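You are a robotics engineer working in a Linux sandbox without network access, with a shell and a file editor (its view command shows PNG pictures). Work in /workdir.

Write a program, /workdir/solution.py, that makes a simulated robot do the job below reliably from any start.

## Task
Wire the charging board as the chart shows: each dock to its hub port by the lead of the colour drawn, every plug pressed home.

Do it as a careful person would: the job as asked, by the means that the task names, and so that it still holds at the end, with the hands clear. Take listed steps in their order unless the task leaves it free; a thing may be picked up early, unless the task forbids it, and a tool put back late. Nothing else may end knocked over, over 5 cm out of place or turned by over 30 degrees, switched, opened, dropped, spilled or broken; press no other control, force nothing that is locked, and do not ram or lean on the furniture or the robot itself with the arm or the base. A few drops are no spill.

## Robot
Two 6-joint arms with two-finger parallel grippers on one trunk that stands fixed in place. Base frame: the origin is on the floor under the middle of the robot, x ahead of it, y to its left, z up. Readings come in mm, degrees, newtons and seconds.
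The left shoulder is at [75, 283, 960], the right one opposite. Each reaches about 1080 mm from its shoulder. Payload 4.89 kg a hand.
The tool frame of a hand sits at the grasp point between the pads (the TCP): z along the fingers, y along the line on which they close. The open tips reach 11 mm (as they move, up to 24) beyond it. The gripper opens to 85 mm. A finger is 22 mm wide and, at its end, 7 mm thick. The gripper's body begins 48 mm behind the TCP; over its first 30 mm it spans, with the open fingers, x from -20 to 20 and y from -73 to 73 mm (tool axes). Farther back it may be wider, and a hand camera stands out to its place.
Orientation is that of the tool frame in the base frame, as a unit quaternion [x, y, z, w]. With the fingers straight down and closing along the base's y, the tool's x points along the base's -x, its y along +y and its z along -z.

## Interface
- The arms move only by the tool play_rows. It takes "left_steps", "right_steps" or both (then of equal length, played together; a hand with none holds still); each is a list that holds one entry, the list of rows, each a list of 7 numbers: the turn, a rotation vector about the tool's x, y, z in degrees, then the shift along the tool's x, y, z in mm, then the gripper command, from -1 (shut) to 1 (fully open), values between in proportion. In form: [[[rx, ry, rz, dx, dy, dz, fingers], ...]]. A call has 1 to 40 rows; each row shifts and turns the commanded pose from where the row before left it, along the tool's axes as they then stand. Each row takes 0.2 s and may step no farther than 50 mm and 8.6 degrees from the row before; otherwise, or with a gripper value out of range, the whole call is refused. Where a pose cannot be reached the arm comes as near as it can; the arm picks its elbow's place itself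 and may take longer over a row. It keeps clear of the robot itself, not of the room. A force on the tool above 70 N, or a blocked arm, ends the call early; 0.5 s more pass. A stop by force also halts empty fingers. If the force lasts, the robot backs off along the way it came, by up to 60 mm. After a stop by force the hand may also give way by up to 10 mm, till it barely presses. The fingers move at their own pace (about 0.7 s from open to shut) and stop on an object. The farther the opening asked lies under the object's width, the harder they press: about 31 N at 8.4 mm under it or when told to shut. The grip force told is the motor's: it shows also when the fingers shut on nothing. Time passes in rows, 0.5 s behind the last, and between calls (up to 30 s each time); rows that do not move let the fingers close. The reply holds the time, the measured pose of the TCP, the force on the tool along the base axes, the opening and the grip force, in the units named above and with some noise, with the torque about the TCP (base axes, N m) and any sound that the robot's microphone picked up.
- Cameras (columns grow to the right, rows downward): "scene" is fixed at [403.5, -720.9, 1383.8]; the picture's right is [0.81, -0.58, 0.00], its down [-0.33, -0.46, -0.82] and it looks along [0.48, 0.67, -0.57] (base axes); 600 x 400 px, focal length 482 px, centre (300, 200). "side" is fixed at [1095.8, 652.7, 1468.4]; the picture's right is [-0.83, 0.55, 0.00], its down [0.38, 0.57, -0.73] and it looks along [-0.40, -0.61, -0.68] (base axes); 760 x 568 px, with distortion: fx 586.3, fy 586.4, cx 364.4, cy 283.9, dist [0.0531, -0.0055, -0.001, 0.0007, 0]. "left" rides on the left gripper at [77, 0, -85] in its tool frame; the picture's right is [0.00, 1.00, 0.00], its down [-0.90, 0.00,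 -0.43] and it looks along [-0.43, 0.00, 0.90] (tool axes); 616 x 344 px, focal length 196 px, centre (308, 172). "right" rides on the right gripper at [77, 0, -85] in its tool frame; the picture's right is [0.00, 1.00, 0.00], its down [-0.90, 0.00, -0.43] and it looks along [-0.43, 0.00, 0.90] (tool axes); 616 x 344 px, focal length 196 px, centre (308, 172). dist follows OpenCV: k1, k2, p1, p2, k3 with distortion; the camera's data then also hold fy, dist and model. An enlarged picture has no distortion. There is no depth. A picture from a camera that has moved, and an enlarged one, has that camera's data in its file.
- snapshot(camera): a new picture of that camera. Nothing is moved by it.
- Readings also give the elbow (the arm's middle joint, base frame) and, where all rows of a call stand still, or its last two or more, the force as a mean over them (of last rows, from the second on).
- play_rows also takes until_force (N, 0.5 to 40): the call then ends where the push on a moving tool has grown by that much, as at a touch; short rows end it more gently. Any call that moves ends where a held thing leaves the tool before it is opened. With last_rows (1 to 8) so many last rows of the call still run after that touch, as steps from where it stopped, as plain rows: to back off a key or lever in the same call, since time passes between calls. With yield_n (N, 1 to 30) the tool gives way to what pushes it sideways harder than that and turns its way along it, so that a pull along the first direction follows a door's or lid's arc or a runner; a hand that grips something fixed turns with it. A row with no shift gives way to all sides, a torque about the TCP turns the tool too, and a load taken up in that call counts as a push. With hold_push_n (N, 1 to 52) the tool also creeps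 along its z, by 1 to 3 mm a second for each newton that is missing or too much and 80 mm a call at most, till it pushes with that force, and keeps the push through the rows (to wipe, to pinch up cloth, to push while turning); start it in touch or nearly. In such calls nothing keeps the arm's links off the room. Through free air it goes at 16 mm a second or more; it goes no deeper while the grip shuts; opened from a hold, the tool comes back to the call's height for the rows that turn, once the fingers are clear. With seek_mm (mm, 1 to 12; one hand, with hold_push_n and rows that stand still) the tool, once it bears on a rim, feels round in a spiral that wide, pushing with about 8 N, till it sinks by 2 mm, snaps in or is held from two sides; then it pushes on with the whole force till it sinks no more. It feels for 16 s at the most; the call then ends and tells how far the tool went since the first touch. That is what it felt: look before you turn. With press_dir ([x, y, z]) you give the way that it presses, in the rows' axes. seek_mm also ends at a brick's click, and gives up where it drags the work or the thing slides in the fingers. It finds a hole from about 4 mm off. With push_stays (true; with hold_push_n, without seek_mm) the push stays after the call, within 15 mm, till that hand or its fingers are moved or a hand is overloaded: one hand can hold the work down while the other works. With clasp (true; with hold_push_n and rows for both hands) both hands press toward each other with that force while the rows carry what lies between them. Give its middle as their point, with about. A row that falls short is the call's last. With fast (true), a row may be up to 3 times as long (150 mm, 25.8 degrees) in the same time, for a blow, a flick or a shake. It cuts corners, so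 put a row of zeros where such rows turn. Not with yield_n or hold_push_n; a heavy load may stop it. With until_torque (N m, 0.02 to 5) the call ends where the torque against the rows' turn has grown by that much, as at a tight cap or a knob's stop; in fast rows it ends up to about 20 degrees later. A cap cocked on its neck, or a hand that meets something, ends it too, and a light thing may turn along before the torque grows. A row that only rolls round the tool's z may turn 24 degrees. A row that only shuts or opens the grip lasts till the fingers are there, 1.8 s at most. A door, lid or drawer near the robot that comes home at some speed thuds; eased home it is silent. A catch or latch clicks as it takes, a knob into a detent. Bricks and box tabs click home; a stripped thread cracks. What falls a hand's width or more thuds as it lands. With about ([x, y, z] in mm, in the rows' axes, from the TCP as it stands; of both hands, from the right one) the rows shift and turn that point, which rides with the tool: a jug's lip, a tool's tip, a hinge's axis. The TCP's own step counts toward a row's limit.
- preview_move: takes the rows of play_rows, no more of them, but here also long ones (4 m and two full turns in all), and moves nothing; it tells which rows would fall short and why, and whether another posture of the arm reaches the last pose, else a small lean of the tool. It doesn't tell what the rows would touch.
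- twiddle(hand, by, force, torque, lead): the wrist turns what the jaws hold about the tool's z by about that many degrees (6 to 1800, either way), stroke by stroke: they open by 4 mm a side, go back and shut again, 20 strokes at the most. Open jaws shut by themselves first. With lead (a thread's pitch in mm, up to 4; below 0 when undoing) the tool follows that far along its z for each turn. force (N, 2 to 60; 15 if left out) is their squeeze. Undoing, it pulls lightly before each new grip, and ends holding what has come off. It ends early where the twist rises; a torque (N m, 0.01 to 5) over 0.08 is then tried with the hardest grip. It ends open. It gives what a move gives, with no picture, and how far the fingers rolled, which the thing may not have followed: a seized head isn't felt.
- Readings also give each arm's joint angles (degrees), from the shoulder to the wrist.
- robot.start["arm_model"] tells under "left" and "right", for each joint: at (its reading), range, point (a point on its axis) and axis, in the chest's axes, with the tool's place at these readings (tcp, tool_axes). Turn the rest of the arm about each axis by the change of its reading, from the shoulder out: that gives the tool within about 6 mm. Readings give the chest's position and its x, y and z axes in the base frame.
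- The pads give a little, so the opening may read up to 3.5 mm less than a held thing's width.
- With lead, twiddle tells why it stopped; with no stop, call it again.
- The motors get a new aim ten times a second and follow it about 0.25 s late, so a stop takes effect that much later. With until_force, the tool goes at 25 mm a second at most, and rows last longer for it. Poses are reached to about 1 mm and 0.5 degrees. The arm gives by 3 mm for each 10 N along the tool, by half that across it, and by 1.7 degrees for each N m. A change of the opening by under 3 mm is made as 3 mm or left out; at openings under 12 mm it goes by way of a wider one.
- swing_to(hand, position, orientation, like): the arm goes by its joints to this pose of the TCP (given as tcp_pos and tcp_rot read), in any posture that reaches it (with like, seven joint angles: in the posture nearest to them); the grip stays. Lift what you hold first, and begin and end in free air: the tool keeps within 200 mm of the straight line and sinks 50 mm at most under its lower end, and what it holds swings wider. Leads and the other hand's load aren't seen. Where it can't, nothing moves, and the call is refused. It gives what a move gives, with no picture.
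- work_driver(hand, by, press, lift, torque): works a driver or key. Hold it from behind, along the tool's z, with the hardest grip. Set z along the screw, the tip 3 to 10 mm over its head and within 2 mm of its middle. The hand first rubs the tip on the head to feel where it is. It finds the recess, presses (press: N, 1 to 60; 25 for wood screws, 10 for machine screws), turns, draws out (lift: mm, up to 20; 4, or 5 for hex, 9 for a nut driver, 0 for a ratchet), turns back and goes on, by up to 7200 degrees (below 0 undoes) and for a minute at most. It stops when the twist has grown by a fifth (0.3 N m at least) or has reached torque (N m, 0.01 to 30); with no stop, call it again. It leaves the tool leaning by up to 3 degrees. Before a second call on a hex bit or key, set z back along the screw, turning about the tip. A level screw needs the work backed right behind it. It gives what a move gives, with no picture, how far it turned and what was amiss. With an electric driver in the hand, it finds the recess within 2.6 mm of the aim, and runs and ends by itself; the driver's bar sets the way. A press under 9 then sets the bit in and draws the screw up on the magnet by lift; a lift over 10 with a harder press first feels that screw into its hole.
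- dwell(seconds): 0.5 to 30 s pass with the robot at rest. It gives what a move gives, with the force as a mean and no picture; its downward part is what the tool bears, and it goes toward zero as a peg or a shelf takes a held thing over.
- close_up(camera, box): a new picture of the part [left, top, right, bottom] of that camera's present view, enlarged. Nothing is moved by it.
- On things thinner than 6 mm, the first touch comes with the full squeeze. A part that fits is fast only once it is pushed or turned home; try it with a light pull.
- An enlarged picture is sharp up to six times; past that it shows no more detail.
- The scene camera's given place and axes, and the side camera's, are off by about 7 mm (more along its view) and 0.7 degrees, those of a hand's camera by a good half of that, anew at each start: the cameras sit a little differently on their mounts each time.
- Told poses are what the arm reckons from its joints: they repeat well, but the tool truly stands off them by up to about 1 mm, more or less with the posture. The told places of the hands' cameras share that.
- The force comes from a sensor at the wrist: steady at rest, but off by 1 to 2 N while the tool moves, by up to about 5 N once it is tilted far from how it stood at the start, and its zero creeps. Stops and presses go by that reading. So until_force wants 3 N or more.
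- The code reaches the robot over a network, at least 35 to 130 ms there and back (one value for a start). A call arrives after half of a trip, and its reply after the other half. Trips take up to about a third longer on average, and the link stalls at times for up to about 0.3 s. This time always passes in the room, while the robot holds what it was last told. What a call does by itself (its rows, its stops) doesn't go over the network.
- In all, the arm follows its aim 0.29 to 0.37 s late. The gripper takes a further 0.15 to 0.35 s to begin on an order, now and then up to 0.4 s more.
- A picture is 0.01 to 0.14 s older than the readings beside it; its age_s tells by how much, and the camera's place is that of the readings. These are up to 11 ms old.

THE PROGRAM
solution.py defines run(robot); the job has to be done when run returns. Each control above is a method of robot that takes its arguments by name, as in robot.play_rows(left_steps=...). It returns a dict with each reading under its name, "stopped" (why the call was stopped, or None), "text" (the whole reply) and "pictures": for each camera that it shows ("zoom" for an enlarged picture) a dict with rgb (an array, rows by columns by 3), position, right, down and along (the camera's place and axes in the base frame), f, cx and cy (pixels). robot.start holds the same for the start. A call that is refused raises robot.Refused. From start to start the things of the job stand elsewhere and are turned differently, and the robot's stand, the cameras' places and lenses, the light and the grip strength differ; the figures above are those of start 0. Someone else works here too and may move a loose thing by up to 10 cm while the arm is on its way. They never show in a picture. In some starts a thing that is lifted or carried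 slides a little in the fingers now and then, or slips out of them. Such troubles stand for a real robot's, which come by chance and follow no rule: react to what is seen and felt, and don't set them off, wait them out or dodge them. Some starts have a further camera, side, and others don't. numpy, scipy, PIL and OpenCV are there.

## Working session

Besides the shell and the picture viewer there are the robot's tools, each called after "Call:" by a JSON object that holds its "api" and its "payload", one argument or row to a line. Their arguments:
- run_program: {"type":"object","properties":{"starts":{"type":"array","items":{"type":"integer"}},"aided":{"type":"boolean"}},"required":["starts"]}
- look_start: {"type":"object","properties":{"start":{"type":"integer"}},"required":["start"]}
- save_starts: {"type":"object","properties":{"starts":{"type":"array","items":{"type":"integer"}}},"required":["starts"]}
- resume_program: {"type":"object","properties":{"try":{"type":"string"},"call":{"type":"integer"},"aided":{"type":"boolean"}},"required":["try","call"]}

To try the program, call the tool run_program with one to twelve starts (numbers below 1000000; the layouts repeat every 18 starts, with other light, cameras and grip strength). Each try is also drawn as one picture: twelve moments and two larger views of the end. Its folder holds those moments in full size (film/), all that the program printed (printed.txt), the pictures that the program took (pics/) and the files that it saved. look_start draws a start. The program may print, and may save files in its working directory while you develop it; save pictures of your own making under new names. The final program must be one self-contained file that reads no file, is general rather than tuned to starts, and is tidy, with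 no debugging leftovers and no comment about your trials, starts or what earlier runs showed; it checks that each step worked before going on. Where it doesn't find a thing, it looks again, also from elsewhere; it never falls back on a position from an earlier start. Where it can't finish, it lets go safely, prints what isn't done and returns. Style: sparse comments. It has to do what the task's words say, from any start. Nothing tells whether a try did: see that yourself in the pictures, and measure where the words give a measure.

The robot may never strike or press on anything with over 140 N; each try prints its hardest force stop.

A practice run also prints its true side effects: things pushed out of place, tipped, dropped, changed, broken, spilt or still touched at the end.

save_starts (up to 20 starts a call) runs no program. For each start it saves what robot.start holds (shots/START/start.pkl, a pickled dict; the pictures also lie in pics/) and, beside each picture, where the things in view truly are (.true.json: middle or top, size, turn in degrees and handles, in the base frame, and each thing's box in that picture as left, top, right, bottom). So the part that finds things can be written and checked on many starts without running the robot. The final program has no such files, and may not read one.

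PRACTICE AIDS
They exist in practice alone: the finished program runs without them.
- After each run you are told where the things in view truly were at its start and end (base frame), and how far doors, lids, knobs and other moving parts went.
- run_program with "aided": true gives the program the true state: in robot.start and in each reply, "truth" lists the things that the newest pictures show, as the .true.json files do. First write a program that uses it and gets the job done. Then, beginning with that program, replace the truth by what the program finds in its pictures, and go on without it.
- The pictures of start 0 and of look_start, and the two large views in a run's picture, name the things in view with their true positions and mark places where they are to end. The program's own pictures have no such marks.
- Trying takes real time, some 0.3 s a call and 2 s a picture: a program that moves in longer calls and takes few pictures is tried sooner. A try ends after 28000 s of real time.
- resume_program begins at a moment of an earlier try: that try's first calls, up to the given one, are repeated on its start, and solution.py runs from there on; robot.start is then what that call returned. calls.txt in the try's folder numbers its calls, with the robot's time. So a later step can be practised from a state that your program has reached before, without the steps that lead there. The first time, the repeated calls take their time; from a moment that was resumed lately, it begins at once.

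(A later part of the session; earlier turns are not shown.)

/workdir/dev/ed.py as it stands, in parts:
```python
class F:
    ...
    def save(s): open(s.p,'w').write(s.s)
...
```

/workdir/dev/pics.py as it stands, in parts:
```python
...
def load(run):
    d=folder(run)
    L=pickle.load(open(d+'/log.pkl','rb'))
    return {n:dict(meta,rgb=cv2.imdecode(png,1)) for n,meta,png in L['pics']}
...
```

View /workdir/runs/052_start518/film.png

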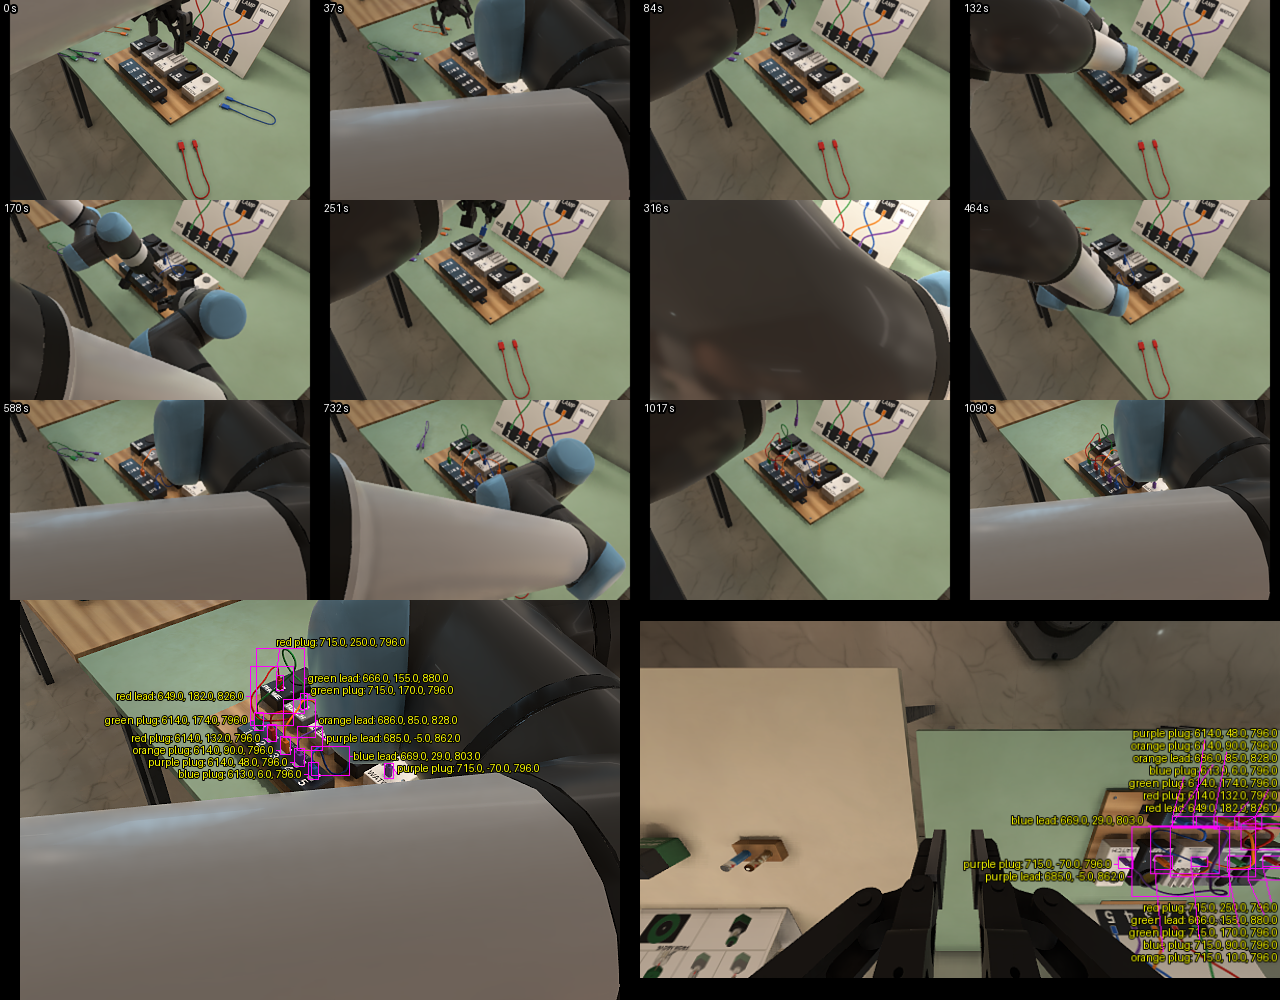

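View /workdir/runs/052_start511/film.png

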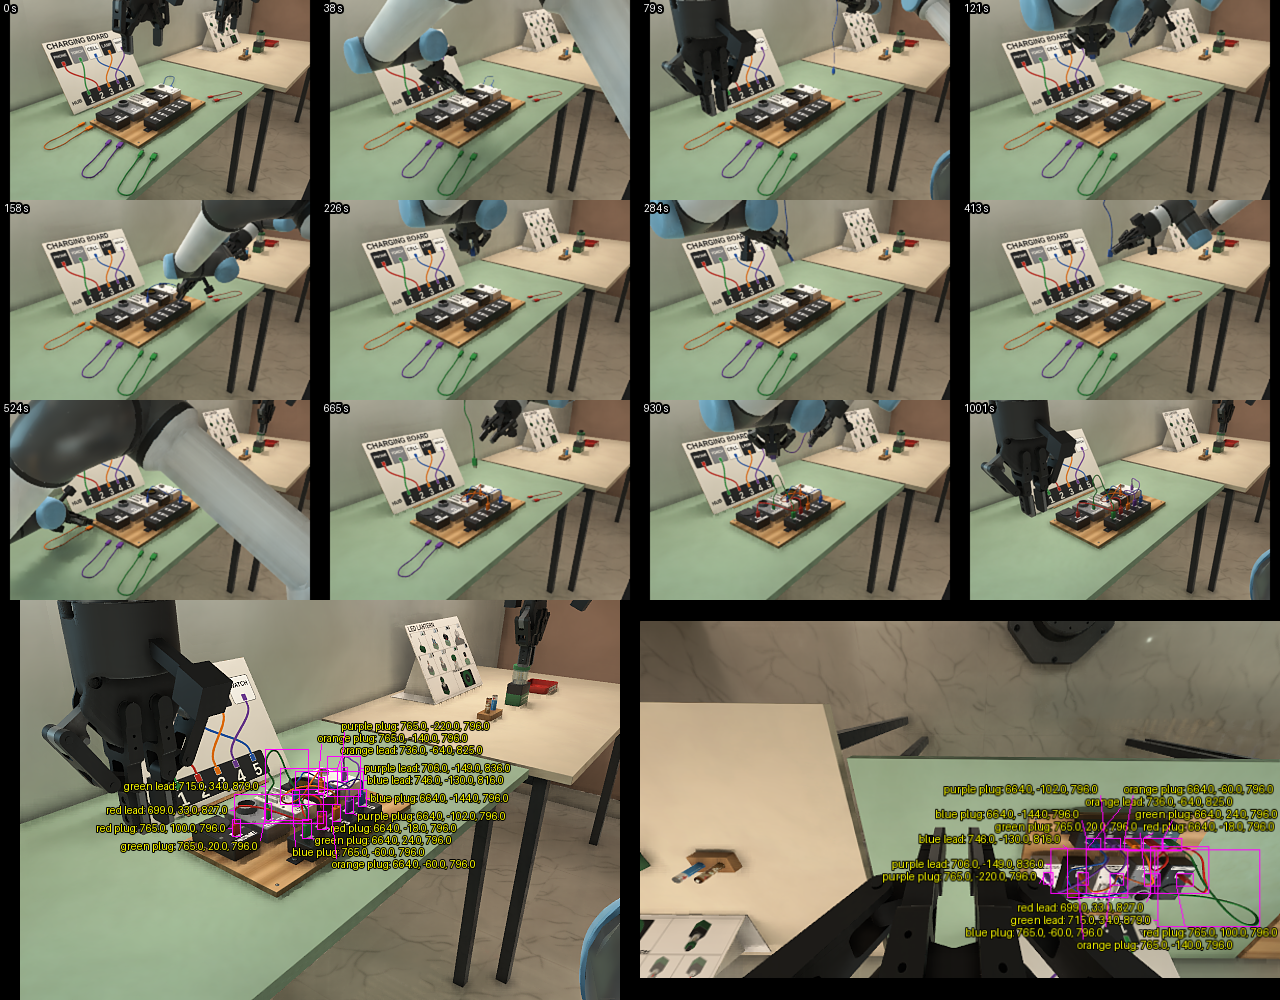

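Call:
{"api": "run_program", "payload": {
  "starts": [7001,7002,7003,7004,7005,7006,7007,7008,7009,7010,7011,7012],
  "aided": false
}}

```text
start 7001: the program ran to its end; ended at 599 s after 270 calls; force stops 0; side effects: none; picture: runs/054_start7001/film.png
truly, at the start (base frame, mm): red lead middle [582.0, -394.0, 742.0]; red plug middle [543.0, -305.0, 744.0], turned 11.0 degrees; red plug middle [584.0, -297.0, 744.0], turned 11.0 degrees; green lead middle [463.0, 305.0, 742.0]; green plug middle [460.0, 207.0, 744.0], turned -169.0 degrees; green plug middle [501.0, 215.0, 745.0], turned -169.0 degrees; blue lead middle [710.0, -382.0, 742.0]; blue plug middle [657.0, -300.0, 744.0], turned 20.0 degrees; blue plug middle [696.0, -286.0, 744.0], turned 20.0 degrees; orange lead middle [855.0, 242.0, 742.0]; orange plug middle [797.0, 163.0, 744.0], turned 156.0 degrees; orange plug middle [835.0, 146.0, 745.0], turned 156.0 degrees; purple lead middle [619.0, 386.0, 742.0]; purple plug middle [622.0, 289.0, 744.0], turned -165.0 degrees; purple plug middle [663.0, 300.0, 744.0], turned -165.0 degrees
truly, at the end (base frame, mm): red lead middle [600.0, 81.0, 827.0]; red plug middle [564.0, 32.0, 796.0], turned 90.0 degrees; red plug middle [665.0, 150.0, 796.0], turned 90.0 degrees; green lead middle [616.0, 82.0, 880.0]; green plug middle [565.0, 74.0, 796.0], turned -90.0 degrees; green plug middle [665.0, 70.0, 796.0], turned 0.0 degrees; blue lead middle [648.0, -94.0, 835.0]; blue plug middle [564.0, -94.0, 796.0], turned 90.0 degrees; blue plug middle [665.0, -10.0, 796.0], turned -90.0 degrees; orange lead middle [636.0, -15.0, 822.0]; orange plug middle [564.0, -10.0, 796.0], turned 90.0 degrees; orange plug middle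 [665.0, -90.0, 796.0], turned 0.0 degrees; purple lead middle [608.0, -100.0, 835.0]; purple plug middle [564.0, -52.0, 796.0], turned 90.0 degrees; purple plug middle [665.0, -170.0, 796.0], turned 90.0 degrees
chart: red from dock 1 to port 2
chart: orange from dock 4 to port 3
chart: green from dock 2 to port 1
chart: blue from dock 3 to port 5
chart: purple from dock 5 to port 4
all leads are home

start 7002: the program ran to its end; ended at 922 s after 371 calls; force stops 0; side effects: none; picture: runs/054_start7002/film.png
truly, at the start (base frame, mm): red lead middle [642.0, -300.0, 742.0]; red plug middle [667.0, -205.0, 744.0], turned -27.0 degrees; red plug middle [704.0, -225.0, 744.0], turned -27.0 degrees; green lead middle [716.0, 262.0, 742.0]; green plug middle [666.0, 178.0, 744.0], turned 162.0 degrees; green plug middle [706.0, 165.0, 745.0], turned 162.0 degrees; blue lead middle [949.0, -366.0, 742.0]; blue plug middle [918.0, -273.0, 744.0], turned 6.0 degrees; blue plug middle [960.0, -270.0, 744.0], turned 6.0 degrees; orange lead middle [941.0, 329.0, 742.0]; orange plug middle [948.0, 231.0, 744.0], turned -163.0 degrees; orange plug middle [989.0, 243.0, 745.0], turned -163.0 degrees; purple lead middle [851.0, 318.0, 742.0]; purple plug middle [791.0, 241.0, 744.0], turned 155.0 degrees; purple plug middle [829.0, 224.0, 744.0], turned 155.0 degrees
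truly, at the end (base frame, mm): red lead middle [803.0, 76.0, 831.0]; red plug middle [764.0, 32.0, 796.0], turned 90.0 degrees; red plug middle [865.0, 149.0, 797.0], turned 91.0 degrees; green lead middle [831.0, 124.0, 828.0]; green plug middle [764.0, 74.0, 796.0], turned 91.0 degrees; green plug middle [865.0, 70.0, 796.0], turned -91.0 degrees; blue lead middle [848.0, -93.0, 838.0]; blue plug middle [764.0, -94.0, 796.0], turned 90.0 degrees; blue plug middle [865.0, -10.0, 796.0], turned -90.0 degrees; orange lead middle [836.0, -15.0, 821.0]; orange plug middle [764.0, -10.0, 796.0], turned 90.0 degrees; orange plug middle [865.0, -90.0, 796.0], turned 1.0 degrees; purple lead middle [799.0, -103.0, 826.0]; purple plug middle [764.0, -52.0, 796.0], turned 90.0 degrees; purple plug middle [865.0, -170.0, 796.0], turned 91.0 degrees
chart: red from dock 1 to port 2
chart: orange from dock 4 to port 3
chart: green from dock 2 to port 1
chart: blue from dock 3 to port 5
chart: purple from dock 5 to port 4
the purple plug needs a new grip
all leads are home

start 7003: the program ran to its end; ended at 647 s after 270 calls; force stops 0; side effects: none; picture: runs/054_start7003/film.png
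truly, at the start (base frame, mm): red lead middle [560.0, -244.0, 742.0]; red plug middle [540.0, -149.0, 744.0], turned -1.0 degrees; red plug middle [582.0, -150.0, 744.0], turned -1.0 degrees; green lead middle [533.0, 316.0, 743.0]; green plug middle [568.0, 225.0, 744.0], turned -144.0 degrees; green plug middle [602.0, 250.0, 745.0], turned -144.0 degrees; blue lead middle [795.0, -277.0, 742.0]; blue plug middle [810.0, -181.0, 744.0], turned -22.0 degrees; blue plug middle [849.0, -197.0, 744.0], turned -22.0 degrees; orange lead middle [828.0, 443.0, 742.0]; orange plug middle [804.0, 348.0, 744.0], turned 178.0 degrees; orange plug middle [846.0, 347.0, 745.0], turned 178.0 degrees; purple lead middle [578.0, 400.0, 742.0]; purple plug middle [555.0, 305.0, 744.0], turned 179.0 degrees; purple plug middle [597.0, 305.0, 744.0], turned 179.0 degrees
truly, at the end (base frame, mm): red lead middle [699.0, 183.0, 827.0]; red plug middle [664.0, 132.0, 796.0], turned 90.0 degrees; red plug middle [765.0, 250.0, 796.0], turned 90.0 degrees; green lead middle [711.0, 207.0, 858.0]; green plug middle [664.0, 174.0, 796.0], turned -91.0 degrees; green plug middle [765.0, 170.0, 796.0], turned 1.0 degrees; blue lead middle [749.0, 6.0, 836.0]; blue plug middle [664.0, 6.0, 796.0], turned 90.0 degrees; blue plug middle [765.0, 90.0, 796.0], turned -90.0 degrees; orange lead middle [736.0, 84.0, 821.0]; orange plug middle [664.0, 90.0, 796.0], turned 91.0 degrees; orange plug middle [765.0, 10.0, 796.0], turned 1.0 degrees; purple lead middle [707.0, 1.0, 834.0]; purple plug middle [664.0, 48.0, 796.0], turned 90.0 degrees; purple plug middle [765.0, -70.0, 796.0], turned 90.0 degrees
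chart: red from dock 1 to port 2
chart: orange from dock 4 to port 3
chart: green from dock 2 to port 1
chart: blue from dock 3 to port 5
chart: purple from dock 5 to port 4
all leads are home

start 7004: the program ran to its end; ended at 657 s after 271 calls; force stops 0; side effects: none; picture: runs/054_start7004/film.png
truly, at the start (base frame, mm): red lead middle [628.0, -293.0, 742.0]; red plug middle [625.0, -196.0, 744.0], turned -11.0 degrees; red plug middle [666.0, -204.0, 744.0], turned -11.0 degrees; green lead middle [643.0, 378.0, 742.0]; green plug middle [590.0, 296.0, 744.0], turned 159.0 degrees; green plug middle [629.0, 281.0, 745.0], turned 159.0 degrees; blue lead middle [911.0, -311.0, 742.0]; blue plug middle [891.0, -216.0, 744.0], turned -1.0 degrees; blue plug middle [933.0, -217.0, 744.0], turned -1.0 degrees; orange lead middle [864.0, 371.0, 742.0]; orange plug middle [851.0, 274.0, 744.0], turned -175.0 degrees; orange plug middle [893.0, 277.0, 745.0], turned -175.0 degrees; purple lead middle [730.0, 372.0, 742.0]; purple plug middle [674.0, 292.0, 744.0], turned 158.0 degrees; purple plug middle [713.0, 277.0, 744.0], turned 157.0 degrees
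truly, at the end (base frame, mm): red lead middle [749.0, 132.0, 827.0]; red plug middle [714.0, 82.0, 796.0], turned 90.0 degrees; red plug middle [815.0, 200.0, 796.0], turned 90.0 degrees; green lead middle [763.0, 135.0, 879.0]; green plug middle [714.0, 124.0, 796.0], turned -90.0 degrees; green plug middle [815.0, 120.0, 796.0], turned 0.0 degrees; blue lead middle [798.0, -44.0, 836.0]; blue plug middle [714.0, -44.0, 796.0], turned 90.0 degrees; blue plug middle [815.0, 40.0, 796.0], turned -90.0 degrees; orange lead middle [786.0, 35.0, 821.0]; orange plug middle [714.0, 40.0, 796.0], turned 90.0 degrees; orange plug middle [815.0, -40.0, 796.0], turned 0.0 degrees; purple lead middle [756.0, -50.0, 836.0]; purple plug middle [714.0, -2.0, 796.0], turned 89.0 degrees; purple plug middle [815.0, -120.0, 796.0], turned 91.0 degrees
chart: red from dock 1 to port 2
chart: orange from dock 4 to port 3
chart: green from dock 2 to port 1
chart: blue from dock 3 to port 5
chart: purple from dock 5 to port 4
all leads are home

start 7005: the program ran to its end; ended at 715 s after 296 calls; force stops 0; side effects: none; picture: runs/054_start7005/film.png
truly, at the start (base frame, mm): red lead middle [601.0, -283.0, 742.0]; red plug middle [602.0, -186.0, 744.0], turned -13.0 degrees; red plug middle [643.0, -196.0, 744.0], turned -13.0 degrees; green lead middle [596.0, 408.0, 742.0]; green plug middle [635.0, 318.0, 744.0], turned -144.0 degrees; green plug middle [669.0, 342.0, 745.0], turned -144.0 degrees; blue lead middle [690.0, -281.0, 742.0]; blue plug middle [728.0, -191.0, 744.0], turned -36.0 degrees; blue plug middle [762.0, -216.0, 744.0], turned -36.0 degrees; orange lead middle [988.0, 393.0, 742.0]; orange plug middle [917.0, 326.0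, 744.0], turned 145.0 degrees; orange plug middle [951.0, 302.0, 745.0], turned 145.0 degrees; purple lead middle [775.0, 376.0, 742.0]; purple plug middle [800.0, 281.0, 744.0], turned -153.0 degrees; purple plug middle [837.0, 301.0, 744.0], turned -153.0 degrees
truly, at the end (base frame, mm): red lead middle [750.0, 131.0, 825.0]; red plug middle [714.0, 82.0, 796.0], turned 90.0 degrees; red plug middle [815.0, 200.0, 796.0], turned 90.0 degrees; green lead middle [765.0, 131.0, 880.0]; green plug middle [714.0, 124.0, 796.0], turned -89.0 degrees; green plug middle [815.0, 120.0, 796.0], turned 0.0 degrees; blue lead middle [799.0, -44.0, 836.0]; blue plug middle [714.0, -44.0, 796.0], turned 90.0 degrees; blue plug middle [815.0, 40.0, 796.0], turned -90.0 degrees; orange lead middle [742.0, -26.0, 855.0]; orange plug middle [714.0, 40.0, 796.0], turned 90.0 degrees; orange plug middle [815.0, -40.0, 796.0], turned 0.0 degrees; purple lead middle [748.0, -55.0, 827.0]; purple plug middle [714.0, -2.0, 796.0], turned 90.0 degrees; purple plug middle [815.0, -121.0, 797.0], turned 89.0 degrees
chart: red from dock 1 to port 2
chart: orange from dock 4 to port 3
chart: green from dock 2 to port 1
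chart: blue from dock 3 to port 5
chart: purple from dock 5 to port 4
the red plug is not where it was
all leads are home

start 7006: the program ran to its end; ended at 629 s after 270 calls; force stops 0; side effects: none; picture: runs/054_start7006/film.png
truly, at the start (base frame, mm): red lead middle [587.0, -376.0, 742.0]; red plug middle [549.0, -287.0, 744.0], turned 10.0 degrees; red plug middle [590.0, -279.0, 744.0], turned 10.0 degrees; green lead middle [547.0, 373.0, 742.0]; green plug middle [573.0, 278.0, 744.0], turned -153.0 degrees; green plug middle [610.0, 297.0, 745.0], turned -153.0 degrees; blue lead middle [752.0, -374.0, 742.0]; blue plug middle [706.0, -288.0, 744.0], turned 15.0 degrees; blue plug middle [747.0, -277.0, 744.0], turned 15.0 degrees; orange lead middle [912.0, 315.0, 742.0]; orange plug middle [910.0, 217.0, 744.0], turned -169.0 degrees; orange plug middle [952.0, 225.0, 745.0], turned -169.0 degrees; purple lead middle [778.0, 326.0, 742.0]; purple plug middle [764.0, 230.0, 744.0], turned -176.0 degrees; purple plug middle [806.0, 233.0, 744.0], turned -176.0 degrees
truly, at the end (base frame, mm): red lead middle [700.0, 81.0, 826.0]; red plug middle [664.0, 32.0, 796.0], turned 90.0 degrees; red plug middle [765.0, 150.0, 796.0], turned 90.0 degrees; green lead middle [716.0, 79.0, 880.0]; green plug middle [665.0, 74.0, 796.0], turned -90.0 degrees; green plug middle [765.0, 70.0, 796.0], turned 0.0 degrees; blue lead middle [749.0, -94.0, 836.0]; blue plug middle [664.0, -94.0, 796.0], turned 90.0 degrees; blue plug middle [765.0, -10.0, 796.0], turned -90.0 degrees; orange lead middle [736.0, -15.0, 825.0]; orange plug middle [664.0, -10.0, 796.0], turned 90.0 degrees; orange plug middle [765.0, -91.0,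 796.0], turned 0.0 degrees; purple lead middle [706.0, -99.0, 835.0]; purple plug middle [664.0, -52.0, 796.0], turned 90.0 degrees; purple plug middle [765.0, -170.0, 796.0], turned 90.0 degrees
chart: red from dock 1 to port 2
chart: orange from dock 4 to port 3
chart: green from dock 2 to port 1
chart: blue from dock 3 to port 5
chart: purple from dock 5 to port 4
all leads are home

start 7007: the program ran to its end; ended at 628 s after 270 calls; force stops 0; side effects: none; picture: runs/054_start7007/film.png
truly, at the start (base frame, mm): red lead middle [568.0, -448.0, 742.0]; red plug middle [586.0, -352.0, 744.0], turned -24.0 degrees; red plug middle [625.0, -370.0, 744.0], turned -24.0 degrees; green lead middle [585.0, 331.0, 742.0]; green plug middle [562.0, 236.0, 744.0], turned 178.0 degrees; green plug middle [604.0, 234.0, 745.0], turned 178.0 degrees; blue lead middle [756.0, -416.0, 742.0]; blue plug middle [711.0, -330.0, 744.0], turned 15.0 degrees; blue plug middle [752.0, -319.0, 744.0], turned 15.0 degrees; orange lead middle [903.0, 261.0, 742.0]; orange plug middle [837.0, 189.0, 744.0], turned 150.0 degrees; orange plug middle [873.0, 168.0, 745.0], turned 149.0 degrees; purple lead middle [769.0, 267.0, 742.0]; purple plug middle [733.0, 177.0, 744.0], turned 170.0 degrees; purple plug middle [774.0, 170.0, 744.0], turned 170.0 degrees
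truly, at the end (base frame, mm): red lead middle [699.0, 32.0, 827.0]; red plug middle [664.0, -18.0, 796.0], turned 90.0 degrees; red plug middle [765.0, 100.0, 796.0], turned 90.0 degrees; green lead middle [715.0, 36.0, 878.0]; green plug middle [664.0, 24.0, 796.0], turned -89.0 degrees; green plug middle [765.0, 20.0, 796.0], turned 0.0 degrees; blue lead middle [749.0, -144.0, 834.0]; blue plug middle [664.0, -144.0, 796.0], turned 90.0 degrees; blue plug middle [765.0, -60.0, 796.0], turned -90.0 degrees; orange lead middle [736.0, -64.0, 824.0]; orange plug middle [664.0, -60.0, 796.0], turned 91.0 degrees; orange plug middle [765.0, -140.0, 796.0], turned 0.0 degrees; purple lead middle [707.0, -149.0, 834.0]; purple plug middle [664.0, -102.0, 796.0], turned 90.0 degrees; purple plug middle [765.0, -220.0, 796.0], turned 90.0 degrees
chart: red from dock 1 to port 2
chart: orange from dock 4 to port 3
chart: green from dock 2 to port 1
chart: blue from dock 3 to port 5
chart: purple from dock 5 to port 4
all leads are home

start 7008: the program ran to its end; ended at 645 s after 271 calls; force stops 0; side effects: none; picture: runs/054_start7008/film.png
truly, at the start (base frame, mm): red lead middle [659.0, -455.0, 742.0]; red plug middle [650.0, -357.0, 744.0], turned -8.0 degrees; red plug middle [692.0, -363.0, 744.0], turned -8.0 degrees; green lead middle [584.0, 321.0, 742.0]; green plug middle [594.0, 223.0, 744.0], turned -162.0 degrees; green plug middle [634.0, 236.0, 745.0], turned -162.0 degrees; blue lead middle [786.0, -430.0, 742.0]; blue plug middle [781.0, -333.0, 744.0], turned -10.0 degrees; blue plug middle [822.0, -340.0, 744.0], turned -10.0 degrees; orange lead middle [955.0, 265.0, 742.0]; orange plug middle [897.0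, 187.0, 744.0], turned 156.0 degrees; orange plug middle [935.0, 169.0, 745.0], turned 156.0 degrees; purple lead middle [831.0, 267.0, 742.0]; purple plug middle [808.0, 172.0, 744.0], turned 179.0 degrees; purple plug middle [850.0, 171.0, 744.0], turned 179.0 degrees
truly, at the end (base frame, mm): red lead middle [749.0, 32.0, 827.0]; red plug middle [714.0, -18.0, 796.0], turned 90.0 degrees; red plug middle [815.0, 100.0, 796.0], turned 90.0 degrees; green lead middle [764.0, 39.0, 877.0]; green plug middle [714.0, 24.0, 796.0], turned -90.0 degrees; green plug middle [815.0, 20.0, 796.0], turned 0.0 degrees; blue lead middle [799.0, -144.0, 837.0]; blue plug middle [714.0, -144.0, 796.0], turned 90.0 degrees; blue plug middle [815.0, -60.0, 796.0], turned -90.0 degrees; orange lead middle [786.0, -65.0, 821.0]; orange plug middle [714.0, -60.0, 796.0], turned 90.0 degrees; orange plug middle [815.0, -140.0, 796.0], turned 0.0 degrees; purple lead middle [755.0, -150.0, 834.0]; purple plug middle [714.0, -102.0, 796.0], turned 90.0 degrees; purple plug middle [815.0, -220.0, 796.0], turned 90.0 degrees
chart: red from dock 1 to port 2
chart: orange from dock 4 to port 3
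chart: green from dock 2 to port 1
chart: blue from dock 3 to port 5
chart: purple from dock 5 to port 4
all leads are home

start 7009: the program ran to its end; ended at 642 s after 270 calls; force stops 0; side effects: none; picture: runs/054_start7009/film.png
truly, at the start (base frame, mm): red lead middle [581.0, -422.0, 742.0]; red plug middle [598.0, -326.0, 744.0], turned -23.0 degrees; red plug middle [637.0, -342.0, 744.0], turned -23.0 degrees; green lead middle [542.0, 251.0, 742.0]; green plug middle [554.0, 154.0, 744.0], turned -161.0 degrees; green plug middle [593.0, 167.0, 745.0], turned -161.0 degrees; blue lead middle [911.0, -392.0, 742.0]; blue plug middle [846.0, -320.0, 744.0], turned 29.0 degrees; blue plug middle [883.0, -299.0, 744.0], turned 29.0 degrees; orange lead middle [854.0, 270.0, 742.0]; orange plug middle [841.0, 173.0, 744.0], turned -176.0 degrees; orange plug middle [883.0, 176.0, 745.0], turned -176.0 degrees; purple lead middle [665.0, 272.0, 742.0]; purple plug middle [678.0, 176.0, 744.0], turned -160.0 degrees; purple plug middle [717.0, 191.0, 744.0], turned -160.0 degrees
truly, at the end (base frame, mm): red lead middle [700.0, 32.0, 827.0]; red plug middle [664.0, -18.0, 796.0], turned 90.0 degrees; red plug middle [765.0, 100.0, 796.0], turned 90.0 degrees; green lead middle [715.0, 37.0, 878.0]; green plug middle [664.0, 24.0, 796.0], turned -91.0 degrees; green plug middle [765.0, 20.0, 796.0], turned 1.0 degrees; blue lead middle [732.0, -133.0, 826.0]; blue plug middle [664.0, -144.0, 796.0], turned -89.0 degrees; blue plug middle [765.0, -60.0, 796.0], turned 90.0 degrees; orange lead middle [736.0, -64.0, 834.0]; orange plug middle [664.0, -60.0, 796.0], turned 91.0 degrees; orange plug middle [765.0,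 -140.0, 796.0], turned 0.0 degrees; purple lead middle [706.0, -150.0, 835.0]; purple plug middle [664.0, -102.0, 796.0], turned 90.0 degrees; purple plug middle [765.0, -220.0, 796.0], turned 90.0 degrees
chart: red from dock 1 to port 2
chart: orange from dock 4 to port 3
chart: green from dock 2 to port 1
chart: blue from dock 3 to port 5
chart: purple from dock 5 to port 4
all leads are home

start 7010: the program ran to its end; ended at 647 s after 281 calls; force stops 0; side effects: none; picture: runs/054_start7010/film.png
truly, at the start (base frame, mm): red lead middle [679.0, -324.0, 742.0]; red plug middle [659.0, -227.0, 744.0], turned 0.0 degrees; red plug middle [701.0, -231.0, 744.0], turned -1.0 degrees; green lead middle [612.0, 347.0, 742.0]; green plug middle [566.0, 260.0, 744.0], turned 164.0 degrees; green plug middle [606.0, 248.0, 745.0], turned 164.0 degrees; blue lead middle [757.0, -371.0, 742.0]; blue plug middle [762.0, -273.0, 744.0], turned -13.0 degrees; blue plug middle [797.0, -285.0, 744.0], turned -15.0 degrees; orange lead middle [816.0, 405.0, 743.0]; orange plug middle [843.0, 307.0, 744.0], turned -158.0 degrees; orange plug middle [860.0, 326.0, 745.0], turned -165.0 degrees; purple lead middle [769.0, 409.0, 743.0]; purple plug middle [719.0, 332.0, 744.0], turned 169.0 degrees; purple plug middle [763.0, 306.0, 744.0], turned 166.0 degrees
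truly, at the end (base frame, mm): red lead middle [706.0, 129.0, 834.0]; red plug middle [664.0, 82.0, 796.0], turned 89.0 degrees; red plug middle [765.0, 200.0, 796.0], turned 91.0 degrees; green lead middle [731.0, 174.0, 828.0]; green plug middle [664.0, 124.0, 796.0], turned 91.0 degrees; green plug middle [765.0, 120.0, 796.0], turned -91.0 degrees; blue lead middle [748.0, -44.0, 834.0]; blue plug middle [664.0, -44.0, 796.0], turned 90.0 degrees; blue plug middle [765.0, 40.0, 796.0], turned -90.0 degrees; orange lead middle [731.0, 28.0, 835.0]; orange plug middle [664.0, 40.0, 796.0], turned -91.0 degrees; orange plug middle [765.0, -40.0, 796.0], turned 90.0 degrees; purple lead middle [706.0, -50.0, 835.0]; purple plug middle [664.0, -2.0, 796.0], turned 90.0 degrees; purple plug middle [765.0, -120.0, 796.0], turned 90.0 degrees
chart: red from dock 1 to port 2
chart: orange from dock 4 to port 3
chart: green from dock 2 to port 1
chart: blue from dock 3 to port 5
chart: purple from dock 5 to port 4
all leads are home

start 7011: the program ran to its end; ended at 631 s after 271 calls; force stops 0; side effects: none; picture: runs/054_start7011/film.png
truly, at the start (base frame, mm): red lead middle [556.0, -484.0, 742.0]; red plug middle [504.0, -402.0, 744.0], turned 19.0 degrees; red plug middle [544.0, -388.0, 744.0], turned 19.0 degrees; green lead middle [503.0, 135.0, 746.0]; green plug middle [456.0, 50.0, 744.0], turned 160.0 degrees; green plug middle [496.0, 36.0, 745.0], turned 160.0 degrees; blue lead middle [672.0, -449.0, 742.0]; blue plug middle [683.0, -352.0, 744.0], turned -19.0 degrees; blue plug middle [722.0, -367.0, 744.0], turned -19.0 degrees; orange lead middle [793.0, 169.0, 742.0]; orange plug middle [794.0, 71.0,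 744.0], turned -167.0 degrees; orange plug middle [835.0, 80.0, 745.0], turned -167.0 degrees; purple lead middle [525.0, 225.0, 742.0]; purple plug middle [532.0, 128.0, 744.0], turned -163.0 degrees; purple plug middle [572.0, 141.0, 744.0], turned -163.0 degrees
truly, at the end (base frame, mm): red lead middle [600.0, -18.0, 827.0]; red plug middle [564.0, -68.0, 796.0], turned 90.0 degrees; red plug middle [665.0, 50.0, 796.0], turned 91.0 degrees; green lead middle [615.0, -32.0, 884.0]; green plug middle [564.0, -26.0, 796.0], turned -90.0 degrees; green plug middle [665.0, -30.0, 796.0], turned 1.0 degrees; blue lead middle [647.0, -194.0, 831.0]; blue plug middle [564.0, -194.0, 796.0], turned 90.0 degrees; blue plug middle [665.0, -110.0, 796.0], turned -91.0 degrees; orange lead middle [634.0, -125.0, 844.0]; orange plug middle [564.0, -110.0, 796.0], turned -90.0 degrees; orange plug middle [665.0, -190.0, 796.0], turned 90.0 degrees; purple lead middle [607.0, -199.0, 834.0]; purple plug middle [564.0, -152.0, 796.0], turned 90.0 degrees; purple plug middle [665.0, -270.0, 796.0], turned 90.0 degrees
chart: red from dock 1 to port 2
chart: orange from dock 4 to port 3
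chart: green from dock 2 to port 1
chart: blue from dock 3 to port 5
chart: purple from dock 5 to port 4
all leads are home

start 7012: the program ran to its end; ended at 646 s after 283 calls; force stops 0; side effects: none; picture: runs/054_start7012/film.png
truly, at the start (base frame, mm): red lead middle [483.0, -349.0, 742.0]; red plug middle [509.0, -255.0, 744.0], turned -28.0 degrees; red plug middle [546.0, -275.0, 744.0], turned -28.0 degrees; green lead middle [545.0, 370.0, 742.0]; green plug middle [493.0, 287.0, 744.0], turned 160.0 degrees; green plug middle [532.0, 273.0, 745.0], turned 160.0 degrees; blue lead middle [662.0, -381.0, 742.0]; blue plug middle [690.0, -287.0, 744.0], turned -30.0 degrees; blue plug middle [726.0, -308.0, 744.0], turned -30.0 degrees; orange lead middle [778.0, 319.0, 742.0]; orange plug middle [763.0, 222.0, 744.0], turned -177.0 degrees; orange plug middle [805.0, 224.0, 745.0], turned -177.0 degrees; purple lead middle [644.0, 333.0, 742.0]; purple plug middle [612.0, 241.0, 744.0], turned 174.0 degrees; purple plug middle [654.0, 236.0, 744.0], turned 174.0 degrees
truly, at the end (base frame, mm): red lead middle [650.0, 81.0, 827.0]; red plug middle [614.0, 32.0, 796.0], turned 91.0 degrees; red plug middle [715.0, 150.0, 796.0], turned 90.0 degrees; green lead middle [666.0, 87.0, 878.0]; green plug middle [615.0, 74.0, 796.0], turned -90.0 degrees; green plug middle [715.0, 70.0, 796.0], turned 0.0 degrees; blue lead middle [698.0, -94.0, 836.0]; blue plug middle [614.0, -94.0, 796.0], turned 90.0 degrees; blue plug middle [715.0, -10.0, 796.0], turned -90.0 degrees; orange lead middle [686.0, -15.0, 822.0]; orange plug middle [614.0, -10.0, 796.0], turned 90.0 degrees; orange plug middle [715.0, -90.0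, 796.0], turned 0.0 degrees; purple lead middle [656.0, -100.0, 835.0]; purple plug middle [614.0, -52.0, 796.0], turned 90.0 degrees; purple plug middle [715.0, -170.0, 796.0], turned 90.0 degrees
chart: red from dock 1 to port 2
chart: orange from dock 4 to port 3
chart: green from dock 2 to port 1
chart: blue from dock 3 to port 5
chart: purple from dock 5 to port 4
all leads are home
```

```bash
cd /workdir && python - <<'E'
from PIL import Image, ImageDraw
import glob, json, numpy as np
def sheet(run, target, out, n=8):
    rows=[]
    for f in sorted(glob.glob(f'runs/{run}/pics/*_zoom.json')):
        d=json.load(open(f))
        p=np.array(d['position']);a=np.array(d['along']);r=np.array(d['right']);dn=np.array(d['down'])
        v=np.array(target)-p;z=v@a
        if z<=0: continue
        u=d['cx']+d['f']*(v@r)/z;w=d['cy']+d['f']*(v@dn)/z
        if 20<u<596 and 20<w<324 and d['f']/z>1.8: rows.append((f[:-5]+'.png',u,w,d['f']/z))
    rows=rows[-n:]
    o=Image.new('RGB',(4*400,2*400))
    for k,(f,u,w,s) in enumerate(rows):
        h=28*s
        i=Image.open(f).convert('RGB').crop((int(u-h),int(w-h),int(u+h),int(w+h))).resize((400,400),Image.LANCZOS)
        ImageDraw.Draw(i).text((5,5),f.split('/')[-1],fill=(255,255,0))
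        o.paste(i,((k%4)*400,(k//4)*400))
    o.save(out);print([r[0][-12:] for r in rows])
sheet('054_start7002',[865,149.5,792],'/tmp/a.png')
sheet('054_start7005',[815,-120.5,792],'/tmp/b.png')
E
echo; tail -52 runs/054_start7005/calls.txt | paste - - - -; echo; sed -n 185,270p runs/054_start7002/calls.txt | paste - - - -
```

```text
['250_zoom.png', '251_zoom.png', '262_zoom.png', '383_zoom.png', '392_zoom.png', '401_zoom.png', '404_zoom.png', '409_zoom.png']
['011_zoom.png', '076_zoom.png', '077_zoom.png', '195_zoom.png', '270_zoom.png', '309_zoom.png', '310_zoom.png', '335_zoom.png']

245 587.6 s play_rows	246 587.7 s close_up	247 595.7 s play_rows	248 595.8 s close_up
249 596.7 s play_rows	250 598.7 s play_rows	251 600.1 s play_rows	252 600.2 s close_up
253 605.8 s play_rows	254 607.4 s dwell	255 612.9 s play_rows	256 621.4 s dwell
257 621.4 s close_up	258 623.7 s play_rows	259 623.8 s close_up	260 626.3 s play_rows
261 627.5 s play_rows	262 627.6 s close_up	263 628.9 s play_rows	264 630.4 s play_rows
265 630.4 s close_up	266 645.3 s play_rows	267 661.9 s play_rows	268 661.9 s close_up
269 662.0 s close_up	270 663.0 s play_rows	271 663.8 s play_rows	272 665.6 s play_rows
273 678.8 s play_rows	274 680.7 s play_rows	275 682.5 s play_rows	276 683.8 s play_rows
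277 686.0 s play_rows	278 689.6 s play_rows	279 689.6 s close_up	280 689.7 s close_up
281 690.6 s play_rows	282 691.5 s play_rows	283 693.3 s play_rows	284 695.7 s play_rows
285 697.7 s play_rows	286 699.1 s play_rows	287 700.8 s play_rows	288 704.5 s play_rows
289 704.6 s close_up	290 706.5 s play_rows	291 706.6 s close_up	292 709.6 s play_rows
293 709.7 s close_up	294 711.4 s play_rows	295 711.4 s close_up	296 714.5 s play_rows

185 461.1 s dwell	186 461.2 s close_up	187 463.6 s play_rows	188 463.6 s close_up
189 466.6 s play_rows	190 468.0 s play_rows	191 468.0 s close_up	192 469.4 s play_rows
193 471.0 s play_rows	194 471.0 s close_up	195 486.0 s play_rows	196 503.6 s play_rows
197 503.7 s close_up	198 503.8 s close_up	199 505.3 s play_rows	200 506.2 s play_rows
201 507.8 s play_rows	202 515.5 s play_rows	203 516.8 s play_rows	204 516.9 s close_up
205 516.9 s close_up	206 518.2 s play_rows	207 519.2 s play_rows	208 520.8 s play_rows
209 531.9 s play_rows	210 533.7 s play_rows	211 535.6 s play_rows	212 535.7 s close_up
213 537.3 s play_rows	214 537.3 s close_up	215 537.4 s close_up	216 538.7 s play_rows
217 539.7 s play_rows	218 541.4 s play_rows	219 552.7 s play_rows	220 554.8 s play_rows
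221 556.7 s play_rows	222 558.0 s play_rows	223 559.2 s play_rows	224 560.5 s play_rows
225 560.5 s close_up	226 562.4 s play_rows	227 564.3 s play_rows	228 565.6 s play_rows
229 567.8 s play_rows	230 571.4 s play_rows	231 571.4 s close_up	232 571.5 s close_up
233 572.5 s play_rows	234 573.5 s play_rows	235 575.3 s play_rows	236 577.8 s play_rows
237 579.8 s play_rows	238 581.1 s play_rows	239 582.7 s play_rows	240 588.7 s play_rows
241 588.7 s close_up	242 590.1 s play_rows	243 590.2 s close_up	244 590.3 s close_up
245 594.3 s play_rows	246 594.3 s close_up	247 600.9 s play_rows	248 601.0 s close_up
249 602.0 s play_rows	250 603.9 s play_rows	251 605.6 s play_rows	252 605.7 s close_up
253 611.8 s play_rows	254 613.3 s dwell	255 619.1 s play_rows	256 627.7 s dwell
257 627.7 s close_up	258 630.1 s play_rows	259 630.1 s close_up	260 633.4 s play_rows
261 634.7 s play_rows	262 634.7 s close_up	263 636.1 s play_rows	264 637.7 s play_rows
265 637.7 s close_up	266 652.6 s play_rows	267 670.9 s play_rows	268 670.9 s close_up
269 671.0 s close_up	270 672.0 s play_rows		
```

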